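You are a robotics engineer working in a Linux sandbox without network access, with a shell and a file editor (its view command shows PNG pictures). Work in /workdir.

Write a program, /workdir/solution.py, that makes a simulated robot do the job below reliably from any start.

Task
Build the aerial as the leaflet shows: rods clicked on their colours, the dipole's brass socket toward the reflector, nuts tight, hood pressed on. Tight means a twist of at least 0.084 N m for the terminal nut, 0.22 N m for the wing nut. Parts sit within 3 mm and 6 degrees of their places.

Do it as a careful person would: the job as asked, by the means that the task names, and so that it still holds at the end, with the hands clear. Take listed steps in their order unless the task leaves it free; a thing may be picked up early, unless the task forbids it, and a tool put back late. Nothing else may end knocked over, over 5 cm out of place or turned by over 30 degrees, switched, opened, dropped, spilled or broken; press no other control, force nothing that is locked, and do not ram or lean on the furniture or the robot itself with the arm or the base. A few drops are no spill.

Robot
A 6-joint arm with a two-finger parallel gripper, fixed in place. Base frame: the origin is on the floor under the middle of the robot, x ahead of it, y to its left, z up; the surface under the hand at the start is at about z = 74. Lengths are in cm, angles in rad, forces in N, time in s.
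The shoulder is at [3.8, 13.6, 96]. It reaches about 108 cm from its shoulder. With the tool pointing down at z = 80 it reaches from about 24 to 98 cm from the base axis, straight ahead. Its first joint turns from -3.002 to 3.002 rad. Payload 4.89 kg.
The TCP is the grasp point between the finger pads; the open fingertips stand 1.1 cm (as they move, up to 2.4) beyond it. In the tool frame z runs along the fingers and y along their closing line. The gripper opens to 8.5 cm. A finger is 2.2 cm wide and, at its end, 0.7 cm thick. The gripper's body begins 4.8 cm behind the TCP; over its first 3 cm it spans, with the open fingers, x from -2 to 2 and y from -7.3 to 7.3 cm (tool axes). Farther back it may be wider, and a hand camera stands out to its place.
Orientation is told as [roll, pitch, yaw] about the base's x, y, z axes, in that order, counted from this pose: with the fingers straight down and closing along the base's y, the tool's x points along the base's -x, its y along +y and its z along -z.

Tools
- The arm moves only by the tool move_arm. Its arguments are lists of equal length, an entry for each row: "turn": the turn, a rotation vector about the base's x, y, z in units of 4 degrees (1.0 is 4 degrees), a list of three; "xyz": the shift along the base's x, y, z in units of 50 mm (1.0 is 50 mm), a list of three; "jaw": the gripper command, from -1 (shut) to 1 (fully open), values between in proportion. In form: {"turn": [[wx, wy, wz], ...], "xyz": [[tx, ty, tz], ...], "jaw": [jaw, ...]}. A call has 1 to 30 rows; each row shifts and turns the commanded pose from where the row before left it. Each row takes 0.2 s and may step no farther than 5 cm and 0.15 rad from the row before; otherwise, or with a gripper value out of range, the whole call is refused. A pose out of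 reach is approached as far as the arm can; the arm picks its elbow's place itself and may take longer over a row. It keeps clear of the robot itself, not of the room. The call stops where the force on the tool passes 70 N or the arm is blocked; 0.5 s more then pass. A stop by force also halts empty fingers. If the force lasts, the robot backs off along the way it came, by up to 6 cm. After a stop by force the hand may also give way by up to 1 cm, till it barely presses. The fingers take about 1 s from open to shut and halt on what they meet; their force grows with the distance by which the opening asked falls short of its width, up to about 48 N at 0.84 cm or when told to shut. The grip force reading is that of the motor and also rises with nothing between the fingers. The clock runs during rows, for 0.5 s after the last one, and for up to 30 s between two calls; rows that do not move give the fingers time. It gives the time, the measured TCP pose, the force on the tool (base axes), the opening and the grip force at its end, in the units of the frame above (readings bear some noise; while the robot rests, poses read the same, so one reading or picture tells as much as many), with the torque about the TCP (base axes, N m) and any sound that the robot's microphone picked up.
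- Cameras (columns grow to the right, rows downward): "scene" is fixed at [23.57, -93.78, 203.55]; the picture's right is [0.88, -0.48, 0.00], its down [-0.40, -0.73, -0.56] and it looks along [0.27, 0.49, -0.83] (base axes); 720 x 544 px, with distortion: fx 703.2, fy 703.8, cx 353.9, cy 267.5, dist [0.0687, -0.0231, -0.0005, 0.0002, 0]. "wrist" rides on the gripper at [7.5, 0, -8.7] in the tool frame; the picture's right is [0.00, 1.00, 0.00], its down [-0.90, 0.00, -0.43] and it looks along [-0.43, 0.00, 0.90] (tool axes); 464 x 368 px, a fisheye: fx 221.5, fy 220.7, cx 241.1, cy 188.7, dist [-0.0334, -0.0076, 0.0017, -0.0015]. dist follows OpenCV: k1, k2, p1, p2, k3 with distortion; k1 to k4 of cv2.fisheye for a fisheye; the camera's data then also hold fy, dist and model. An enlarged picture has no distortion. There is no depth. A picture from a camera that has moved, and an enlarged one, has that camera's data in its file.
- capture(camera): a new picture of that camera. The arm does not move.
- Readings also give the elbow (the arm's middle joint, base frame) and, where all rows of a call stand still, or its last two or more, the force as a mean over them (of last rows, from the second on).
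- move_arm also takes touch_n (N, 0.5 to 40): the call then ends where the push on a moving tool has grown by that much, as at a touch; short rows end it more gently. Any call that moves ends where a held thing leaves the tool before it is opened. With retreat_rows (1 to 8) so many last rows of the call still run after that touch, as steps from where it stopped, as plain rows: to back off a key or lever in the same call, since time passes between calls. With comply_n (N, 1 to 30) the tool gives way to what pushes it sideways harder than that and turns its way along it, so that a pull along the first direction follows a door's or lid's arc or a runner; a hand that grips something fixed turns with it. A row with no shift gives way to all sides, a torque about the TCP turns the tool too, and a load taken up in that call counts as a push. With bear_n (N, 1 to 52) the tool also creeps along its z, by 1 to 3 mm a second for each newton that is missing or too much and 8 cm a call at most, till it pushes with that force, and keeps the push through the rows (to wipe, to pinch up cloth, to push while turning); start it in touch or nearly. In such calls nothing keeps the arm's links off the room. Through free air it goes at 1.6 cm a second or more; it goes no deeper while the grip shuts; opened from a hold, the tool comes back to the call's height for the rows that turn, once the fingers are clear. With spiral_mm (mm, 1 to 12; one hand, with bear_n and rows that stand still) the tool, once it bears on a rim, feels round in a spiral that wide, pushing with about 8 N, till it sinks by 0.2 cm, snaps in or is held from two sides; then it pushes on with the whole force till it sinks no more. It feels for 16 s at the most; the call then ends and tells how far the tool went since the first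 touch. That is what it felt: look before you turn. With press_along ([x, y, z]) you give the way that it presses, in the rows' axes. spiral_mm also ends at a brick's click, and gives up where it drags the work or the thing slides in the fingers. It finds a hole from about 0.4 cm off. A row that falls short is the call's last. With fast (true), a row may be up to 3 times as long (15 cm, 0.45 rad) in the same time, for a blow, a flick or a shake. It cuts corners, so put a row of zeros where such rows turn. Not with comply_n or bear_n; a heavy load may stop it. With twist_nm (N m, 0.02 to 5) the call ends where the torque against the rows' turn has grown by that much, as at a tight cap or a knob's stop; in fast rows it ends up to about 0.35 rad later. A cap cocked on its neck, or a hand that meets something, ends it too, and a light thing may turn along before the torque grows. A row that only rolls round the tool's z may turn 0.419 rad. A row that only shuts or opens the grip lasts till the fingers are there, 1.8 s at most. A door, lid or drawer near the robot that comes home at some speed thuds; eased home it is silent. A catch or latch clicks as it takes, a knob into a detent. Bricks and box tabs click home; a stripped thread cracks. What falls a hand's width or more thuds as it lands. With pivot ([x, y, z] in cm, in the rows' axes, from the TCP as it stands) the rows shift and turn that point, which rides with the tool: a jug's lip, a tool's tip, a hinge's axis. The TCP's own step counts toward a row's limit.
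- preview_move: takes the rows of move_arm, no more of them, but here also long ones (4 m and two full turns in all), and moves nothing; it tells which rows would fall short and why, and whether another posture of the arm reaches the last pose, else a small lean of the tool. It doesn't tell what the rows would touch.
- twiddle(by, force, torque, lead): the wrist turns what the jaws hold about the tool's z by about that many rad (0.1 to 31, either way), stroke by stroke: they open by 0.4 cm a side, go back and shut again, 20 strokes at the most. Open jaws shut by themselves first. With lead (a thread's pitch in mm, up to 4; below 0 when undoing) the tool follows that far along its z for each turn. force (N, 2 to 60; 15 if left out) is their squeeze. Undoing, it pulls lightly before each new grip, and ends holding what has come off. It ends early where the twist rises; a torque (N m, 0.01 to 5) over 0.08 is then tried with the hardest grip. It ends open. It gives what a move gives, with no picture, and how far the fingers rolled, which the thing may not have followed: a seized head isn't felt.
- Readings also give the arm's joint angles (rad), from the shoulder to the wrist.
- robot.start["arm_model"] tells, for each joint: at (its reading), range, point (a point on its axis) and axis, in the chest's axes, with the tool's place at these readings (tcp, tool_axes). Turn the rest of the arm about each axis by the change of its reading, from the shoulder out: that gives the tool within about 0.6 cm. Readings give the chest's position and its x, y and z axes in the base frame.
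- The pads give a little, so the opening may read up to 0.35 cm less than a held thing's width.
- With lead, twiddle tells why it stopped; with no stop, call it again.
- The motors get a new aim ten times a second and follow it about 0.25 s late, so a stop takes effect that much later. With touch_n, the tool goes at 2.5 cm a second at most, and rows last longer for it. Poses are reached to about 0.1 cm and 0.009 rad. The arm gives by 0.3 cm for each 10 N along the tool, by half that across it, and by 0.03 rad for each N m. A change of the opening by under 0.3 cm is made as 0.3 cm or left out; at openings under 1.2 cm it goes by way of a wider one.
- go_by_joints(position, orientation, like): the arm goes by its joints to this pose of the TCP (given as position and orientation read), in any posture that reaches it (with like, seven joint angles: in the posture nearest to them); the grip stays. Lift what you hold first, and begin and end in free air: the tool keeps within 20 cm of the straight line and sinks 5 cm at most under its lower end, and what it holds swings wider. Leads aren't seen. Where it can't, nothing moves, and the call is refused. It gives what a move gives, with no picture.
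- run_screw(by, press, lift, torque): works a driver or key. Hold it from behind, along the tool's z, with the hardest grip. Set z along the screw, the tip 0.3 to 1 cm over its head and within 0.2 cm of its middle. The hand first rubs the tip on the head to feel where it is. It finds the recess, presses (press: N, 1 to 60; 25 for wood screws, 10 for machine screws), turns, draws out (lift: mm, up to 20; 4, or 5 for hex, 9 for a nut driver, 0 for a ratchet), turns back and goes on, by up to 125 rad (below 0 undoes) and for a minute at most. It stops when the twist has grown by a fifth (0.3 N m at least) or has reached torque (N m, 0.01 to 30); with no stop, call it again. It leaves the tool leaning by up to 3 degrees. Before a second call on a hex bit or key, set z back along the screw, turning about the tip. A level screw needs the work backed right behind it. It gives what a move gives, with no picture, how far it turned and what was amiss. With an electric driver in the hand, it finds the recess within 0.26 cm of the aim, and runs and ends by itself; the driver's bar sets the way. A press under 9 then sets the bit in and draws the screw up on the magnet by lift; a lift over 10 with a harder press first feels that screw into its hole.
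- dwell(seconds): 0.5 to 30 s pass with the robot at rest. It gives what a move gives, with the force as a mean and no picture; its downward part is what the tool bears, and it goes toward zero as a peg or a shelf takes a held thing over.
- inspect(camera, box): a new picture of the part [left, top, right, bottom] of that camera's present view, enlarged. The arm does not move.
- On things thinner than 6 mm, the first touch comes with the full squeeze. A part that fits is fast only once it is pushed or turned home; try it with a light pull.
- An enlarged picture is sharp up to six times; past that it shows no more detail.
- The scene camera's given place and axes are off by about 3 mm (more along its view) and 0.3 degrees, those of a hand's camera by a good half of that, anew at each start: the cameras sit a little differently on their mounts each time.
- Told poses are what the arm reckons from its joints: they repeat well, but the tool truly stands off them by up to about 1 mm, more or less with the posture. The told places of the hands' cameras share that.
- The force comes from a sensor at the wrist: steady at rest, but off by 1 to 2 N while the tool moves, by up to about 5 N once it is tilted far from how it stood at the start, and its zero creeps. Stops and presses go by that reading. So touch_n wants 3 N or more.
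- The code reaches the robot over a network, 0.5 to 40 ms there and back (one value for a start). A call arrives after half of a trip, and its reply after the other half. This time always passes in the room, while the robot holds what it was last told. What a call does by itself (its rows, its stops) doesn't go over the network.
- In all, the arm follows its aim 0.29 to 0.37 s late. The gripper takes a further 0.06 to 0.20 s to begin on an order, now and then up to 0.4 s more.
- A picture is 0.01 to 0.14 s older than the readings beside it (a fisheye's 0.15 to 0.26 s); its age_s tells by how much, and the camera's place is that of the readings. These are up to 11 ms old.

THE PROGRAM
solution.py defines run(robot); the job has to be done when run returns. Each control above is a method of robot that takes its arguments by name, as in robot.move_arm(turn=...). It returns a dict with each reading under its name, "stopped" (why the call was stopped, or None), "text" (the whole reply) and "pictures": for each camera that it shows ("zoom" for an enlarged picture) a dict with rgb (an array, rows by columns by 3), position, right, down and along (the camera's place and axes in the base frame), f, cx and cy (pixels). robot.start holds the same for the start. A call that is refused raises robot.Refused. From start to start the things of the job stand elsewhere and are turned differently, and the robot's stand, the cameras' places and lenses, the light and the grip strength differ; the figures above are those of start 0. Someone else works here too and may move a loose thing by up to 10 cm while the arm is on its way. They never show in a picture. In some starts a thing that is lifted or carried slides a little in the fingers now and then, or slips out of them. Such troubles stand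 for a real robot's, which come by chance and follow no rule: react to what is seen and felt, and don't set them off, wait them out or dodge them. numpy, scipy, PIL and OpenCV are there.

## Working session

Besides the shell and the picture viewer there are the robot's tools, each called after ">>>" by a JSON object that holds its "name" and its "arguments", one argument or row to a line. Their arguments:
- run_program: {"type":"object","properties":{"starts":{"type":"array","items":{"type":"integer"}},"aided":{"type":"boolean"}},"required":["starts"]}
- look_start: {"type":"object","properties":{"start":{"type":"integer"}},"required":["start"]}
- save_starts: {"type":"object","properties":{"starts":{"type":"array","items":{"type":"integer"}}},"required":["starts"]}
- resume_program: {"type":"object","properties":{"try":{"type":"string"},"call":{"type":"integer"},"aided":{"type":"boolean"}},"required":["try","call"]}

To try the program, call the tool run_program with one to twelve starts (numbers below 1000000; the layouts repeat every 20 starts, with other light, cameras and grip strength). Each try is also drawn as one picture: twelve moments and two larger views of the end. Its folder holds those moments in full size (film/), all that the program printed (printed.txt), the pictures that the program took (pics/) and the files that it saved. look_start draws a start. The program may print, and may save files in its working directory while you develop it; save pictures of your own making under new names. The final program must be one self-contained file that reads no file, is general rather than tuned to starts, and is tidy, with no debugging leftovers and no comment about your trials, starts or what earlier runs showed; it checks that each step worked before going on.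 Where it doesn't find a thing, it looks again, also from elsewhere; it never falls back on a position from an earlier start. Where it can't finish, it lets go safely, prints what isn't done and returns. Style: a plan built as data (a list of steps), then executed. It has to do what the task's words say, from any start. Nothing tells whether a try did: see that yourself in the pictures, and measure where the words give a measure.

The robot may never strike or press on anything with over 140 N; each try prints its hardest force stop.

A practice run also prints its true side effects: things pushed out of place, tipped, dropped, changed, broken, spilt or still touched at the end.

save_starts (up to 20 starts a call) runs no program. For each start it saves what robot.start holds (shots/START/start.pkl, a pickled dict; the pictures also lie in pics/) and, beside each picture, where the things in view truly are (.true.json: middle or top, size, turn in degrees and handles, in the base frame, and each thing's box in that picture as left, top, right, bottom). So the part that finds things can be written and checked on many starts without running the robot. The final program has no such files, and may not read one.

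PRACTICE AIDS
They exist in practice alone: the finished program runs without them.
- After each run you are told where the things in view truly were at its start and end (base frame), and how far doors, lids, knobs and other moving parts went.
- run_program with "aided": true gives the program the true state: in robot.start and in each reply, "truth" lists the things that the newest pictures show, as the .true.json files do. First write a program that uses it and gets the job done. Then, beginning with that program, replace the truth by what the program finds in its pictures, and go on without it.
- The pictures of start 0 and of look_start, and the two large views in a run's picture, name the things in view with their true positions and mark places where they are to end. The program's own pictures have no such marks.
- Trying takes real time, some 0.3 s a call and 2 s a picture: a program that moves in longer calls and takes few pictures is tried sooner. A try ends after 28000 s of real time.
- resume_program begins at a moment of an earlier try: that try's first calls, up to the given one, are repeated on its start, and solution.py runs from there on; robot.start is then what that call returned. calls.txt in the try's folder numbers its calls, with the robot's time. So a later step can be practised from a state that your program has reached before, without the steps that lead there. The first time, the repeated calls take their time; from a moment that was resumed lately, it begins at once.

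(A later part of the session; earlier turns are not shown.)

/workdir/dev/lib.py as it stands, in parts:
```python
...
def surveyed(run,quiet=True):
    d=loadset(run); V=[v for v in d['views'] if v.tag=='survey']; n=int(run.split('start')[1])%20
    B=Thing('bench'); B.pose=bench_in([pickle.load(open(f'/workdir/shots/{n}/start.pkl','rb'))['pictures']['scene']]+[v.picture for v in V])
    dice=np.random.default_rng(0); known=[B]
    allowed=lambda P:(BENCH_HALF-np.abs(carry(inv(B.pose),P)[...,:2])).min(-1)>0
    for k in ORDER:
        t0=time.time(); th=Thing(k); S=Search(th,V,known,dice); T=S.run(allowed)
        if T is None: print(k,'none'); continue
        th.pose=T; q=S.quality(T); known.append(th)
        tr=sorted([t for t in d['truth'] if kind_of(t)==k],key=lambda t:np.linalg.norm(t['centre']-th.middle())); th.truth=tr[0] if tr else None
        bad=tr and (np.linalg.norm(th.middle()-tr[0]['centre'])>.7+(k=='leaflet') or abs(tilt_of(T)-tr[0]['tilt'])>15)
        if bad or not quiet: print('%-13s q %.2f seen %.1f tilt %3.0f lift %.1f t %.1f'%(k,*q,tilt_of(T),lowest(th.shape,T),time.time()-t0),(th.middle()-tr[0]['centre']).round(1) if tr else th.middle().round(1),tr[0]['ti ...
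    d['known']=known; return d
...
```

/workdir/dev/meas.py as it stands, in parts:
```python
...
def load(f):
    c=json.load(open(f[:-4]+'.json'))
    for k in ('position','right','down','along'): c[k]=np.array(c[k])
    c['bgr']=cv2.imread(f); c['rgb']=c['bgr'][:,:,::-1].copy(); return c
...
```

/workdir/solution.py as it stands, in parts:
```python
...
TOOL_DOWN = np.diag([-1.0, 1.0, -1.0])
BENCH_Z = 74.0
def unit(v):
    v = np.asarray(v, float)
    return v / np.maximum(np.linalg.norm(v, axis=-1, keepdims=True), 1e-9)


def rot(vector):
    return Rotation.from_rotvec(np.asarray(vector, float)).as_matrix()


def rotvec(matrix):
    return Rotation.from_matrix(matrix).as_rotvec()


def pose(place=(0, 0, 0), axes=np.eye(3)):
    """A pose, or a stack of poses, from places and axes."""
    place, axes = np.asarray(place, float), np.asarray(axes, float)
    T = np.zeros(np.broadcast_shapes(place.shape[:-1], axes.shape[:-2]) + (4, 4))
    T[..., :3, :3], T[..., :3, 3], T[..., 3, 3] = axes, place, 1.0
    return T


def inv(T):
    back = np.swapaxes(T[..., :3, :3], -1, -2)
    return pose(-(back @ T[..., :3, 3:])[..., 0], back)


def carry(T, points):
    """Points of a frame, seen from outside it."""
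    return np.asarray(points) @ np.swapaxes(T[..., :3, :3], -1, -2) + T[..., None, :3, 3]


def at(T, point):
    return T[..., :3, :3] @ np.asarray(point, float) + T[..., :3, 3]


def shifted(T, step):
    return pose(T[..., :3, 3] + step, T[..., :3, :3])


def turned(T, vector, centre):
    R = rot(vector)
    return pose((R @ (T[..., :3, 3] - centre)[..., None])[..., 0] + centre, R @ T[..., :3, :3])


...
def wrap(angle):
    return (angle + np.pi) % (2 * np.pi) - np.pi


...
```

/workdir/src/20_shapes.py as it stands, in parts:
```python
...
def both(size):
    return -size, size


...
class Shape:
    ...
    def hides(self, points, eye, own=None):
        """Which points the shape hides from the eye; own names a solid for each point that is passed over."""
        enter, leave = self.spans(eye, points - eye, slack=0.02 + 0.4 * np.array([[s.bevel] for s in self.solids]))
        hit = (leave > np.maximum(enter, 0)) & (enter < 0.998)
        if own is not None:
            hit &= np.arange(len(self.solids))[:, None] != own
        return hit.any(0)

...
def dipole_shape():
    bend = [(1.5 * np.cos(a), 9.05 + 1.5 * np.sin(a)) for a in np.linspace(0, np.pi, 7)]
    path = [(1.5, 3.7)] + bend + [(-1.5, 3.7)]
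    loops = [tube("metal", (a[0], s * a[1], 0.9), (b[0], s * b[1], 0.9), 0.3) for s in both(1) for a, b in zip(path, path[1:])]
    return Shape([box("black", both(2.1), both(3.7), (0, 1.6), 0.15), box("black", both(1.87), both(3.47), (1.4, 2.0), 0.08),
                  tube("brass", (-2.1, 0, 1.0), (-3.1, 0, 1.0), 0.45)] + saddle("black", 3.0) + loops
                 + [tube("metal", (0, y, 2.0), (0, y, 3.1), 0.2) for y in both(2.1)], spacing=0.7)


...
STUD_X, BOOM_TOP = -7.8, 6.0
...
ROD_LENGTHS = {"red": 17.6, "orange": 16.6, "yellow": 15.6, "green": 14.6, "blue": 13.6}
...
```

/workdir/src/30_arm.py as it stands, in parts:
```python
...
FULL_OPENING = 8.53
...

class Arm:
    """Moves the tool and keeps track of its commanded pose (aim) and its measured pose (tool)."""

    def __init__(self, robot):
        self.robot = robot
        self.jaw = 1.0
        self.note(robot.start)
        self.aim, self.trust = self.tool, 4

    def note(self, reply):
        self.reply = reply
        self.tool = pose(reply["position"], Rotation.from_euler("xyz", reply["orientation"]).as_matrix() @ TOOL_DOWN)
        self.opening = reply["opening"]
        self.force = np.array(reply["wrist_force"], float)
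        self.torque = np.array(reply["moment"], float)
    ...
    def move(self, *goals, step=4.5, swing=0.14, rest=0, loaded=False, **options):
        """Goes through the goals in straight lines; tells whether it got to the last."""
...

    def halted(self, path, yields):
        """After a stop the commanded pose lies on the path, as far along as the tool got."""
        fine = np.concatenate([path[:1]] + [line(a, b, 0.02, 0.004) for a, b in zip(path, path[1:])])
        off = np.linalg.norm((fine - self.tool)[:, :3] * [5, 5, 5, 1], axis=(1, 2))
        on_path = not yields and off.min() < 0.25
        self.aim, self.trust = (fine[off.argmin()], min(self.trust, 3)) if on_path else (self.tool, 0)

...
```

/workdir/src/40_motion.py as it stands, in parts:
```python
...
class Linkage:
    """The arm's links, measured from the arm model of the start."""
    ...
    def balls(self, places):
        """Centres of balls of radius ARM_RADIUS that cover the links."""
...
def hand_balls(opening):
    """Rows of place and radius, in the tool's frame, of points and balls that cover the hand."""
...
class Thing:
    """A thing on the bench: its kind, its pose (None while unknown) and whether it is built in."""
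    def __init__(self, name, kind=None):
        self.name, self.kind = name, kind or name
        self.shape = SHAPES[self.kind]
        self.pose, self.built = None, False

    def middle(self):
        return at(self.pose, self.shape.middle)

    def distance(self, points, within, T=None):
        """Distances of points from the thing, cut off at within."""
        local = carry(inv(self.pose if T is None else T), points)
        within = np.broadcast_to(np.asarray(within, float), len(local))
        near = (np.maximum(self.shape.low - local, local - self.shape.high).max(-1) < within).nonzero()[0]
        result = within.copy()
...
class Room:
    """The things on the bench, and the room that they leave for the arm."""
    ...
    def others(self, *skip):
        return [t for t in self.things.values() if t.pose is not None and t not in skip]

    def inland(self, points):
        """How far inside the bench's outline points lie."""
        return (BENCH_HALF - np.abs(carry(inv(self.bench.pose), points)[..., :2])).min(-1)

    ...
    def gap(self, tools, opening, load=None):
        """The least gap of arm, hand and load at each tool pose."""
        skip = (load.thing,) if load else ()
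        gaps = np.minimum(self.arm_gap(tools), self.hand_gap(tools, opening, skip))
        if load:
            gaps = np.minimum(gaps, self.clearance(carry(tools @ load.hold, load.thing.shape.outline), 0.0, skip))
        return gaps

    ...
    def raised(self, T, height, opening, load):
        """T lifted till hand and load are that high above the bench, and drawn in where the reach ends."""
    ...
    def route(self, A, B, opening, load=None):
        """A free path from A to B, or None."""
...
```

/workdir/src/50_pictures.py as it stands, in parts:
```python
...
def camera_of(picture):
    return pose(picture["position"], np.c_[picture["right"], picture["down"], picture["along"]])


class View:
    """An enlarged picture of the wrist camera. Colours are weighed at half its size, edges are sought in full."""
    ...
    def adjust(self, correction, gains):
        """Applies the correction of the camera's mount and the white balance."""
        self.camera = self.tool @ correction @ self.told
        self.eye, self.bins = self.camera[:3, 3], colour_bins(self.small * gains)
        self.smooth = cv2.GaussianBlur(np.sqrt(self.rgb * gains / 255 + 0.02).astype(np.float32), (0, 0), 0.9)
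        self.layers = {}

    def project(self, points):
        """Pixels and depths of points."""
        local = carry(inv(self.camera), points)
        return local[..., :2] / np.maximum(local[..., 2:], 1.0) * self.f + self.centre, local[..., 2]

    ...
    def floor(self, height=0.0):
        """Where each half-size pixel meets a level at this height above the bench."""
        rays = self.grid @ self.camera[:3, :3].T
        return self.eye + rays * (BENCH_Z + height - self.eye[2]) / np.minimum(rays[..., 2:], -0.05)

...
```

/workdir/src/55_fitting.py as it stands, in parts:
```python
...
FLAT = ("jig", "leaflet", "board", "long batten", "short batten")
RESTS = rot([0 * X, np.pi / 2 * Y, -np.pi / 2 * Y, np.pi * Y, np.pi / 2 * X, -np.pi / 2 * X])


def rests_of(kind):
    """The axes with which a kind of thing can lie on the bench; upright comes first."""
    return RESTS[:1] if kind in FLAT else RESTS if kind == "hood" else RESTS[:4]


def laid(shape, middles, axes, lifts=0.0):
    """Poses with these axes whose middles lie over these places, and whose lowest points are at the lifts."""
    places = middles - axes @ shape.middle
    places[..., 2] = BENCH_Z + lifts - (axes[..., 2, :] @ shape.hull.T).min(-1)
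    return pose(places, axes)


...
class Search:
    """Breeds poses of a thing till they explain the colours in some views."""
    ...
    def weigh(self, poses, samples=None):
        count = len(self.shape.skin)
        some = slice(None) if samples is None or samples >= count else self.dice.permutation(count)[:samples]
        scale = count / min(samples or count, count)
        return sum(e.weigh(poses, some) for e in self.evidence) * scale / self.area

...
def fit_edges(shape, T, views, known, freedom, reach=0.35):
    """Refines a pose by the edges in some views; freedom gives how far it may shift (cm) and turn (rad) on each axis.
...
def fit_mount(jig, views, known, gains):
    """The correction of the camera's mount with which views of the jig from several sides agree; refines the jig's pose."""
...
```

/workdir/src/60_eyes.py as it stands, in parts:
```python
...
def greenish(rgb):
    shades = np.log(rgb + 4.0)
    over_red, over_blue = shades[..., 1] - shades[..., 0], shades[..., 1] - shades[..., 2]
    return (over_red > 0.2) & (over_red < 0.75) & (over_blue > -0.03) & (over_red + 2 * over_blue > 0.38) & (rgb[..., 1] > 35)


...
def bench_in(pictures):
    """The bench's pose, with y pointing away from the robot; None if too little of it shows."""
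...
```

```bash
cd /workdir
python3 - <<'EOF'
s=open('src/20_shapes.py').read()
s=s.replace('(0, y, 2.0), (0, y, 3.1), 0.2)','(0, y, 2.0), (0, y, 3.05), 0.2)')
open('src/20_shapes.py','w').write(s)

s=open('src/55_fitting.py').read()
old=s[s.index('RESTS = rot('):s.index('def laid(')]
new='''

def rests_of(kind):
    """The axes with which a kind of thing can lie on the bench; upright comes first."""
    sides = {"hood": [X, Y], "wing nut": [X]}.get(kind, [Y])
    turns = [] if kind in FLAT else [s * np.pi / 2 * axis for axis in sides for s in both(1)] + [np.pi * Y]
    return rot([0 * X] + turns)


'''
s=s.replace(old,new)
s+='''

def knurl_lead(T, views):
    """How much rougher the side of a terminal nut looks on its upper half than on its lower."""
    roughness = np.full(2, 1e-3)
    for view in views:
        eye = at(inv(T), view.eye)
        angles = np.arctan2(eye[1], eye[0]) + np.linspace(-0.9, 0.9, 37)
        for half, heights in enumerate((np.linspace(0.15, 0.6, 6), np.linspace(1.0, 1.55, 6))):
            places = np.array([np.c_[0.64 * np.cos(angles), 0.64 * np.sin(angles), np.full(37, z)] for z in heights])
            pixels = view.project(carry(T, places))[0].astype(np.float32)
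            shades = np.log(cv2.remap(view.rgb, pixels, None, cv2.INTER_LINEAR)[..., 0].mean(0) + 20)
            roughness[half] += np.sort(np.abs(np.diff(shades[::2], 2)))[:-3].mean()
    return np.log(roughness[1] / roughness[0])
'''
open('src/55_fitting.py','w').write(s)

s=open('src/30_arm.py').read()
s=s.replace('''class Arm:
    """Moves the tool and keeps track of its commanded pose (aim) and its measured pose (tool)."""

    def __init__(self, robot):
        self.robot = robot
        self.jaw = 1.0
''','''class Setback(Exception):
    """Something did not go as planned; the step may be tried anew."""


class Arm:
    """Moves the tool and keeps track of its commanded pose (aim), its measured pose (tool) and its load."""

    def __init__(self, robot, room):
        self.robot, self.room = robot, room
        self.jaw, self.load = 1.0, None
''')
s=s.replace('''    def halted(self''','''    def travel(self, goal):
        """Goes to a pose by a free way, and comes to rest there."""
        width = self.opening if self.load else max(self.opening, (self.jaw + 1) * FULL_OPENING / 2)
        path = self.room.route(self.aim, goal, width, self.load)
        if path is None:
            raise Setback("there is no free way")
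        if not self.move(*path, step=4.9, swing=0.149, rest=2):
            raise Setback("the arm was stopped on its way")

    def halted(self''')
open('src/30_arm.py','w').write(s)
EOF
cat >> src/60_eyes.py <<'EOF'


SIGHTS = unit([(-0.09, 0.45, 1), (-0.58, 0, 1), (-0.09, -0.45, 1)])
SURVEY_FLOOR = 102.5
FOUND = 0.2


class Eyes:
    """Finds things with the wrist camera and keeps their poses in the room up to date."""

    def __init__(self, robot, arm, room):
        self.robot, self.arm, self.room = robot, arm, room
        self.lens = robot.start["pictures"]["wrist"]
        self.mount = inv(arm.tool) @ camera_of(self.lens)
        self.correction, self.gains = pose(), np.ones(3)
        self.dice = np.random.default_rng(1)

    def known(self, *skip):
        return [self.room.bench] + self.room.others(*skip)

    def view(self, target, radius):
        """An enlarged picture of what lies within a radius of the target."""
        local = at(inv(self.arm.tool @ self.mount), target)
        angle = np.arctan2(np.hypot(*local[:2]), local[2])
        angle *= 1 + np.polyval([*self.lens["dist"][::-1], 0], angle ** 2)
        half = np.clip(self.lens["f"] * np.arctan(radius / np.linalg.norm(local)), 39, 130)
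        middle = np.array([self.lens["cx"], self.lens["cy"]]) + self.lens["f"] * angle * unit(local[:2])
        middle = np.clip(middle, half, np.array(self.lens["rgb"].shape[1::-1]) - half)
        reply = self.robot.inspect(camera="wrist", box=np.r_[middle - half, middle + half].tolist())
        view = View(reply["pictures"]["zoom"], self.arm.tool, self.arm.opening)
        view.adjust(self.correction, self.gains)
        return view

    def stances(self, target, sights, yaws, tilts, distances):
        """Sets of tool poses, each set with one orientation, that have the target in these sights; and how awkward each is."""
        outward = target - self.room.linkage.base
        yaw, tilt, distance = np.array(list(itertools.product(yaws, np.radians(tilts), distances))).T[..., None]
        azimuth = np.arctan2(outward[1], outward[0])
        axes = rot(azimuth * Z) @ rot(-tilt * Y) @ rot(yaw * Z) @ TOOL_DOWN
        places = target - (distance[..., None] * sights + self.mount[:3, 3]) @ np.swapaxes(axes, 1, 2)
        return pose(places, axes[:, None]), (0.1 * np.abs(yaw - yaws[0]) + 0.4 * np.abs(tilt) + 0.6 * np.log(distance))[:, 0]

    def find_bench(self):
        picture = self.robot.start["pictures"]["scene"]
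        for _ in range(3):
            self.room.bench.pose = bench_in([picture])
            if self.room.bench.pose is not None:
                return picture
            inward = unit((self.room.linkage.base - self.arm.aim[:3, 3]) * [1, 1, 0])
            self.arm.move(shifted(self.arm.aim, 5 * inward + 8 * Z), rest=2)
            picture = self.robot.capture(camera="scene")["pictures"]["scene"]
        raise Setback("the bench is not to be seen")

    def overview(self, yaw):
        """Views of the whole bench, taken from above everything on it."""
        targets = [(x, -18, 0) for x in np.linspace(-50, 50, 5)] + [(x, 14, 0) for x in np.linspace(50, -50, 5)]
        targets = carry(self.room.bench.pose, targets)
        first = np.linalg.norm(targets - self.arm.aim[:3, 3], axis=1).argmin()
        self.arm.jaw, views, balls = 1.0, [], hand_balls(FULL_OPENING)
        self.arm.travel(self.room.raised(self.arm.aim, SURVEY_FLOOR - BENCH_Z, FULL_OPENING, None))
        for target in np.roll(targets, -first, 0):
            tools, costs = self.stances(target, unit([(-0.14, 0, 1)]), [yaw, 0.0], range(-20, 50, 10), (42, 48, 56))
            tools = tools[:, 0]
            high = (carry(tools, balls[:, :3])[..., 2] - balls[:, 3]).min(-1) > SURVEY_FLOOR
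            costs[~high | (self.room.gap(tools, FULL_OPENING) < 2.5)] = np.inf
            if np.isfinite(costs.min()):
                self.arm.travel(tools[costs.argmin()])
                views.append(self.view(target, 26))
        return views

    def begin(self):
        """Finds the bench, the light and the things."""
        scene = self.find_bench()
        views = self.overview(0.0)
        refined = bench_in([scene] + [view.picture for view in views])
        self.room.bench.pose = self.room.bench.pose if refined is None else refined
        pixels = np.concatenate([view.small[self.room.inland(view.floor()) > 2] for view in views])
        self.gains = PALETTE["bench"][0] / np.median(pixels[greenish(pixels)], 0)
        for view in views:
            view.adjust(self.correction, self.gains)
        self.identify(views)

    def survey(self):
        """Looks over the whole bench again, with the camera turned another way."""
        self.identify(self.overview(self.dice.uniform(-1.2, 1.2)))

    def search(self, thing, views):
        return Search(thing, views, self.known(thing), self.dice)

    def gone(self, thing, views):
        quality, seen = self.search(thing, views).quality(thing.pose)
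        return seen > 0.6 and quality < 0

    def identify(self, views):
        """Seeks each thing that has no pose yet or is no longer where it was; doubtful finds get a second search."""
        loose = [t for t in self.room.things.values() if not t.built]
        for thing in [t for t in loose if t.pose is not None and self.gone(t, views)]:
            thing.pose = None
        sought = [t for t in loose if t.pose is None]
        for _ in range(2):
            doubtful = []
            for thing in sought:
                search = self.search(thing, views)
                T = search.run(lambda places: (self.room.inland(places) > -2) & thing.possible(places), thing.guesses())
                quality, seen = (0, 0) if T is None else search.quality(T)
                thing.pose = T if quality > FOUND and seen > 0.4 else None
                doubtful += [thing] * int(quality < 0.5)
            sought = doubtful

    def calibrate(self):
        """Sees the jig from several sides, which gives both its pose and how the camera sits on its mount."""
        jig, views = self.room.things["jig"], []
        for yaw, x in ((-1.6, 14.0), (0.0, 2.0), (1.6, 8.0)):
            target = at(jig.pose, (x, 0, BOOM_TOP))
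            tools, costs = self.stances(target, SIGHTS, [yaw, 0.7 * yaw, 0.4 * yaw], (0, 15, 30), (19, 24))
            costs[self.room.gap(tools, FULL_OPENING).min(-1) < 2.5] = np.inf
            for tool in tools[costs.argmin()] if np.isfinite(costs.min()) else []:
                self.arm.travel(tool)
                views += [self.view(target, 10), self.view(target, 5)]
        self.correction = fit_mount(jig, views, self.known(jig), self.gains)

    def viewpoints(self, thing, yaw):
        """Three tool poses from which as much as may be of a thing shows."""
        target, shape = thing.middle(), thing.shape
        yaws = wrap(yaw + np.radians([0, 45, -45, 90, -90, 135, -135]))
        tools, costs = self.stances(target, SIGHTS, yaws, (0, 15, 30, 45), (21, 26, 33))
        marks = carry(thing.pose, shape.skin[self.dice.permutation(len(shape.skin))[:50], :3]) + 0.2 * Z
        near = [t for t in self.room.others(thing) if t.distance(target[None], 20)[0] < 20]
        best, chosen = np.inf, None
        for i in np.argsort(costs):
            if costs[i] < best and self.room.gap(tools[i], FULL_OPENING).min() > 2.2:
                hidden = [np.any([t.shape.hides(carry(inv(t.pose), marks), at(inv(t.pose), eye)) for t in near], 0)
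                          for eye in at(tools[i], self.mount[:3, 3])]
                best, chosen = min((best, chosen), (costs[i] + 1.5 * np.mean(hidden), i), key=lambda pair: pair[0])
        if chosen is None:
            raise Setback("the %s can't be seen from near by" % thing.name)
        return tools[chosen]

    def follow(self, things, views):
        """Seeks near by those of the things that the views show to have moved."""
        for thing in [t for t in things if not t.built and t.pose is not None and self.gone(t, views)]:
            search, before = self.search(thing, views), thing.middle()
            T = search.run(lambda places: np.linalg.norm(places - before, axis=-1) < 14 + thing.shape.radius)
            thing.pose = T if T is not None and search.quality(T)[0] > FOUND + 0.1 else None

    def study(self, thing, yaw=0.0):
        """Measures a thing's pose from close by; tells whether it was there to be measured."""
        before, wide, close = thing.middle(), [], []
        self.arm.jaw = 1.0
        tools = self.viewpoints(thing, yaw)
        for tool in tools if gap(self.arm.aim, tools[0])[0] < gap(self.arm.aim, tools[-1])[0] else tools[::-1]:
            self.arm.travel(tool)
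            wide.append(self.view(before, max(11, thing.shape.radius + 2)))
            close.append(self.view(before, min(thing.shape.radius + 1.6, 4.8)))
        self.follow([thing] + self.room.others(thing), wide)
        if thing.pose is None or np.linalg.norm(thing.middle() - before) > 1.5:
            return False
        views = close + wide * (thing.shape.radius > 4)
        search = self.search(thing, views)
        T = search.run(lambda places: np.linalg.norm(places - before, axis=-1) < 3 + 0.3 * thing.shape.radius, [thing.pose], 2000)
        T, edges = fit_edges(thing.shape, T, views, self.known(thing), [0.3] * 3 + [0.15] * 3)
        thing.pose = self.right_way_round(thing, T, search, close)
        self.last = dict(views=views, quality=search.quality(thing.pose), edges=edges)
        if search.quality(thing.pose)[0] < FOUND or edges < 0.25:
            thing.missed.append(before)
            thing.pose = None
        return thing.pose is not None and np.linalg.norm(thing.middle() - before) < 1.5

    @staticmethod
    def right_way_round(thing, T, search, views):
        """Tells apart the poses of a thing that have almost the same outline."""
        if thing.kind == "dipole":
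            twins = np.array([T, T @ pose(axes=rot(np.pi * Z))])
            return twins[search.weigh(twins)[0].argmax()]
        if thing.kind == "nut":
            T = turned(T, np.pi * T[:3, 0], at(T, thing.shape.middle)) if knurl_lead(T, views) < 0 else T
            level = unit(np.cross(Z, T[:3, 2])) if abs(T[2, 2]) < 0.95 else T[:3, 1]
            return pose(T[:3, 3], np.c_[np.cross(level, T[:3, 2]), level, T[:3, 2]])
        return T
EOF
python3 - <<'EOF'
s=open('src/40_motion.py').read()
s=s.replace('''        self.pose, self.built = None, False
''','''        self.pose, self.built = None, False
        self.missed = []

    def guesses(self):
        return [] if self.pose is None else [self.pose]

    def possible(self, places):
        """Which places are not among the last ones where a close look found nothing."""
        return np.all([np.linalg.norm(places - miss, axis=-1) > 3 for miss in self.missed[-2:]] + [np.ones(len(places))], 0)
''')
open('src/40_motion.py','w').write(s)
EOF
cat > dev/collect.py <<'EOF'
import pickle,time
ORDER=['jig','leaflet','board','long batten','short batten','dipole']+[c+' rod' for c in ROD_LENGTHS]+['reflector','hood','balun','nut 1','nut 2','wing nut']
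def run(robot):
    meta=[]; truth={}; tag=['survey']
    room=Room(Linkage(robot.start),{n:Thing(n,'nut' if n.startswith('nut') else n) for n in ORDER}); a=Arm(robot,room); E=Eyes(robot,a,room)
    insp=robot.inspect
    def inspect(**k):
        r=insp(**k); meta.append(dict(tag=tag[0],tool=a.tool,opening=a.opening))
        for t in r.get('truth',[]):
            if 'size' in t: truth[(t['name'],*t['centre'])]=t
        return r
    class R: pass
    E.robot=R(); E.robot.inspect=inspect
    E.begin(); first={n:t.pose for n,t in room.things.items()}; print('missing',[n for n,p in first.items() if p is None],'t',a.reply['t'])
    room.things['jig'].built=True
    tag[0]=('calib',0); E.calibrate(); e=E.mount[:3,3]
    print('mount',(at(E.correction,e)-e).round(2),np.degrees(rotvec(E.correction[:3,:3])).round(2),'jig z',room.things['jig'].pose[2,3].round(2))
    parts=sorted([t for t in room.others() if t.kind not in FLAT],key=lambda t:at(inv(room.bench.pose),t.middle())[0])
    for t in parts:
        for k in range(2):
            tag[0]=(t.name,k)
            try:
                if E.study(t): break
            except Setback as s: print(t.name,s); break
            print(t.name,'again',t.pose is not None)
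            if t.pose is None: break
    pickle.dump(dict(meta=meta,truth=list(truth.values()),C=E.correction,gains=E.gains,bench=room.bench.pose,first=first,poses={n:t.pose for n,t in room.things.items()}),open('meta2.pkl','wb'))
EOF
cat src/*.py dev/collect.py > solution.py
```

```text
(no output)
```

>>> {"name": "run_program", "arguments": {
  "starts": [31],
  "aided": true
}}

```text
start 31: the program crashed; ended at 0 s after 0 calls; force stops 0; side effects: none; picture: runs/020_start31/film.png
truly, at the start (base frame, cm): 
truly, at the end (base frame, cm): 
Traceback (most recent call last):
  File "solution.py", line 1212, in run
    E.begin(); first={n:t.pose for n,t in room.things.items()}; print('missing',[n for n,p in first.items() if p is None],'t',a.reply['t'])
    ~~~~~~~^^
  File "solution.py", line 1092, in begin
    scene = self.find_bench()
  File "solution.py", line 1063, in find_bench
    picture = self.robot.start["pictures"]["scene"]
              ^^^^^^^^^^^^^^^^
AttributeError: 'R' object has no attribute 'start'
```

```bash
cd /workdir && ls -la . src dev && wc -l src/*.py dev/*.py
```

```text
.:
total 104
drwxr-xr-x  9 agent agent  4096 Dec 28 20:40 .
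drwxr-xr-x 22 root  root   4096 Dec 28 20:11 ..
drwxr-xr-x  2 agent agent  4096 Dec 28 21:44 dev
drwxr-xr-x  2 agent agent  4096 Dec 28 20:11 pics
drwxr-xr-x 33 agent agent  4096 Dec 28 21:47 runs
drwxr-xr-x 22 agent agent  4096 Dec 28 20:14 shots
-rw-r--r--  1 agent agent 65078 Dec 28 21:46 solution.py
drwxr-xr-x  2 agent agent  4096 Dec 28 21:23 src
drwxr-xr-x  3 agent agent  4096 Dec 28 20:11 start0
drwxr-xr-x  2 agent agent  4096 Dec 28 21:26 tmp

dev:
total 64
drwxr-xr-x 2 agent agent 4096 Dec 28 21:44 .
drwxr-xr-x 9 agent agent 4096 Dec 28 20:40 ..
-rw-r--r-- 1 agent agent 1820 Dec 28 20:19 base0.py
-rw-r--r-- 1 agent agent 1637 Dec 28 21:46 collect.py
-rw-r--r-- 1 agent agent  579 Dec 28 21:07 e1.py
-rw-r--r-- 1 agent agent 3836 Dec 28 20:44 exp0.py
-rwxr-xr-x 1 agent agent  259 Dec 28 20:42 last.sh
-rw-r--r-- 1 agent agent 3852 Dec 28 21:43 lib.py
-rw-r--r-- 1 agent agent 1625 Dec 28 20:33 meas.py
-rw-r--r-- 1 agent agent  855 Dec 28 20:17 mont.py
-rw-r--r-- 1 agent agent  775 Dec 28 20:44 t1.py
-rw-r--r-- 1 agent agent  284 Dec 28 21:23 t2.py
-rw-r--r-- 1 agent agent  621 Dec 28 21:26 t3.py
-rw-r--r-- 1 agent agent  529 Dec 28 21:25 t4.py
-rw-r--r-- 1 agent agent 1263 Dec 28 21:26 t5.py
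-rw-r--r-- 1 agent agent 2980 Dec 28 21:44 t6.py

src:
total 84
drwxr-xr-x 2 agent agent  4096 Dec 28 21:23 .
drwxr-xr-x 9 agent agent  4096 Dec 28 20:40 ..
-rw-r--r-- 1 agent agent  2568 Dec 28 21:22 10_geometry.py
-rw-r--r-- 1 agent agent 11736 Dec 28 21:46 20_shapes.py
-rw-r--r-- 1 agent agent  4175 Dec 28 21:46 30_arm.py
-rw-r--r-- 1 agent agent 11318 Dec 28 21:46 40_motion.py
-rw-r--r-- 1 agent agent  9236 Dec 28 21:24 50_pictures.py
-rw-r--r-- 1 agent agent 12309 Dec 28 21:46 55_fitting.py
-rw-r--r-- 1 agent agent 12099 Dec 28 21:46 60_eyes.py
   87 src/10_geometry.py
  214 src/20_shapes.py
   93 src/30_arm.py
  205 src/40_motion.py
  170 src/50_pictures.py
  213 src/55_fitting.py
  216 src/60_eyes.py
   38 dev/base0.py
   27 dev/collect.py
   14 dev/e1.py
   50 dev/exp0.py
   53 dev/lib.py
   27 dev/meas.py
   17 dev/mont.py
   12 dev/t1.py
    4 dev/t2.py
    7 dev/t3.py
   10 dev/t4.py
   18 dev/t5.py
   43 dev/t6.py
 1518 total
```

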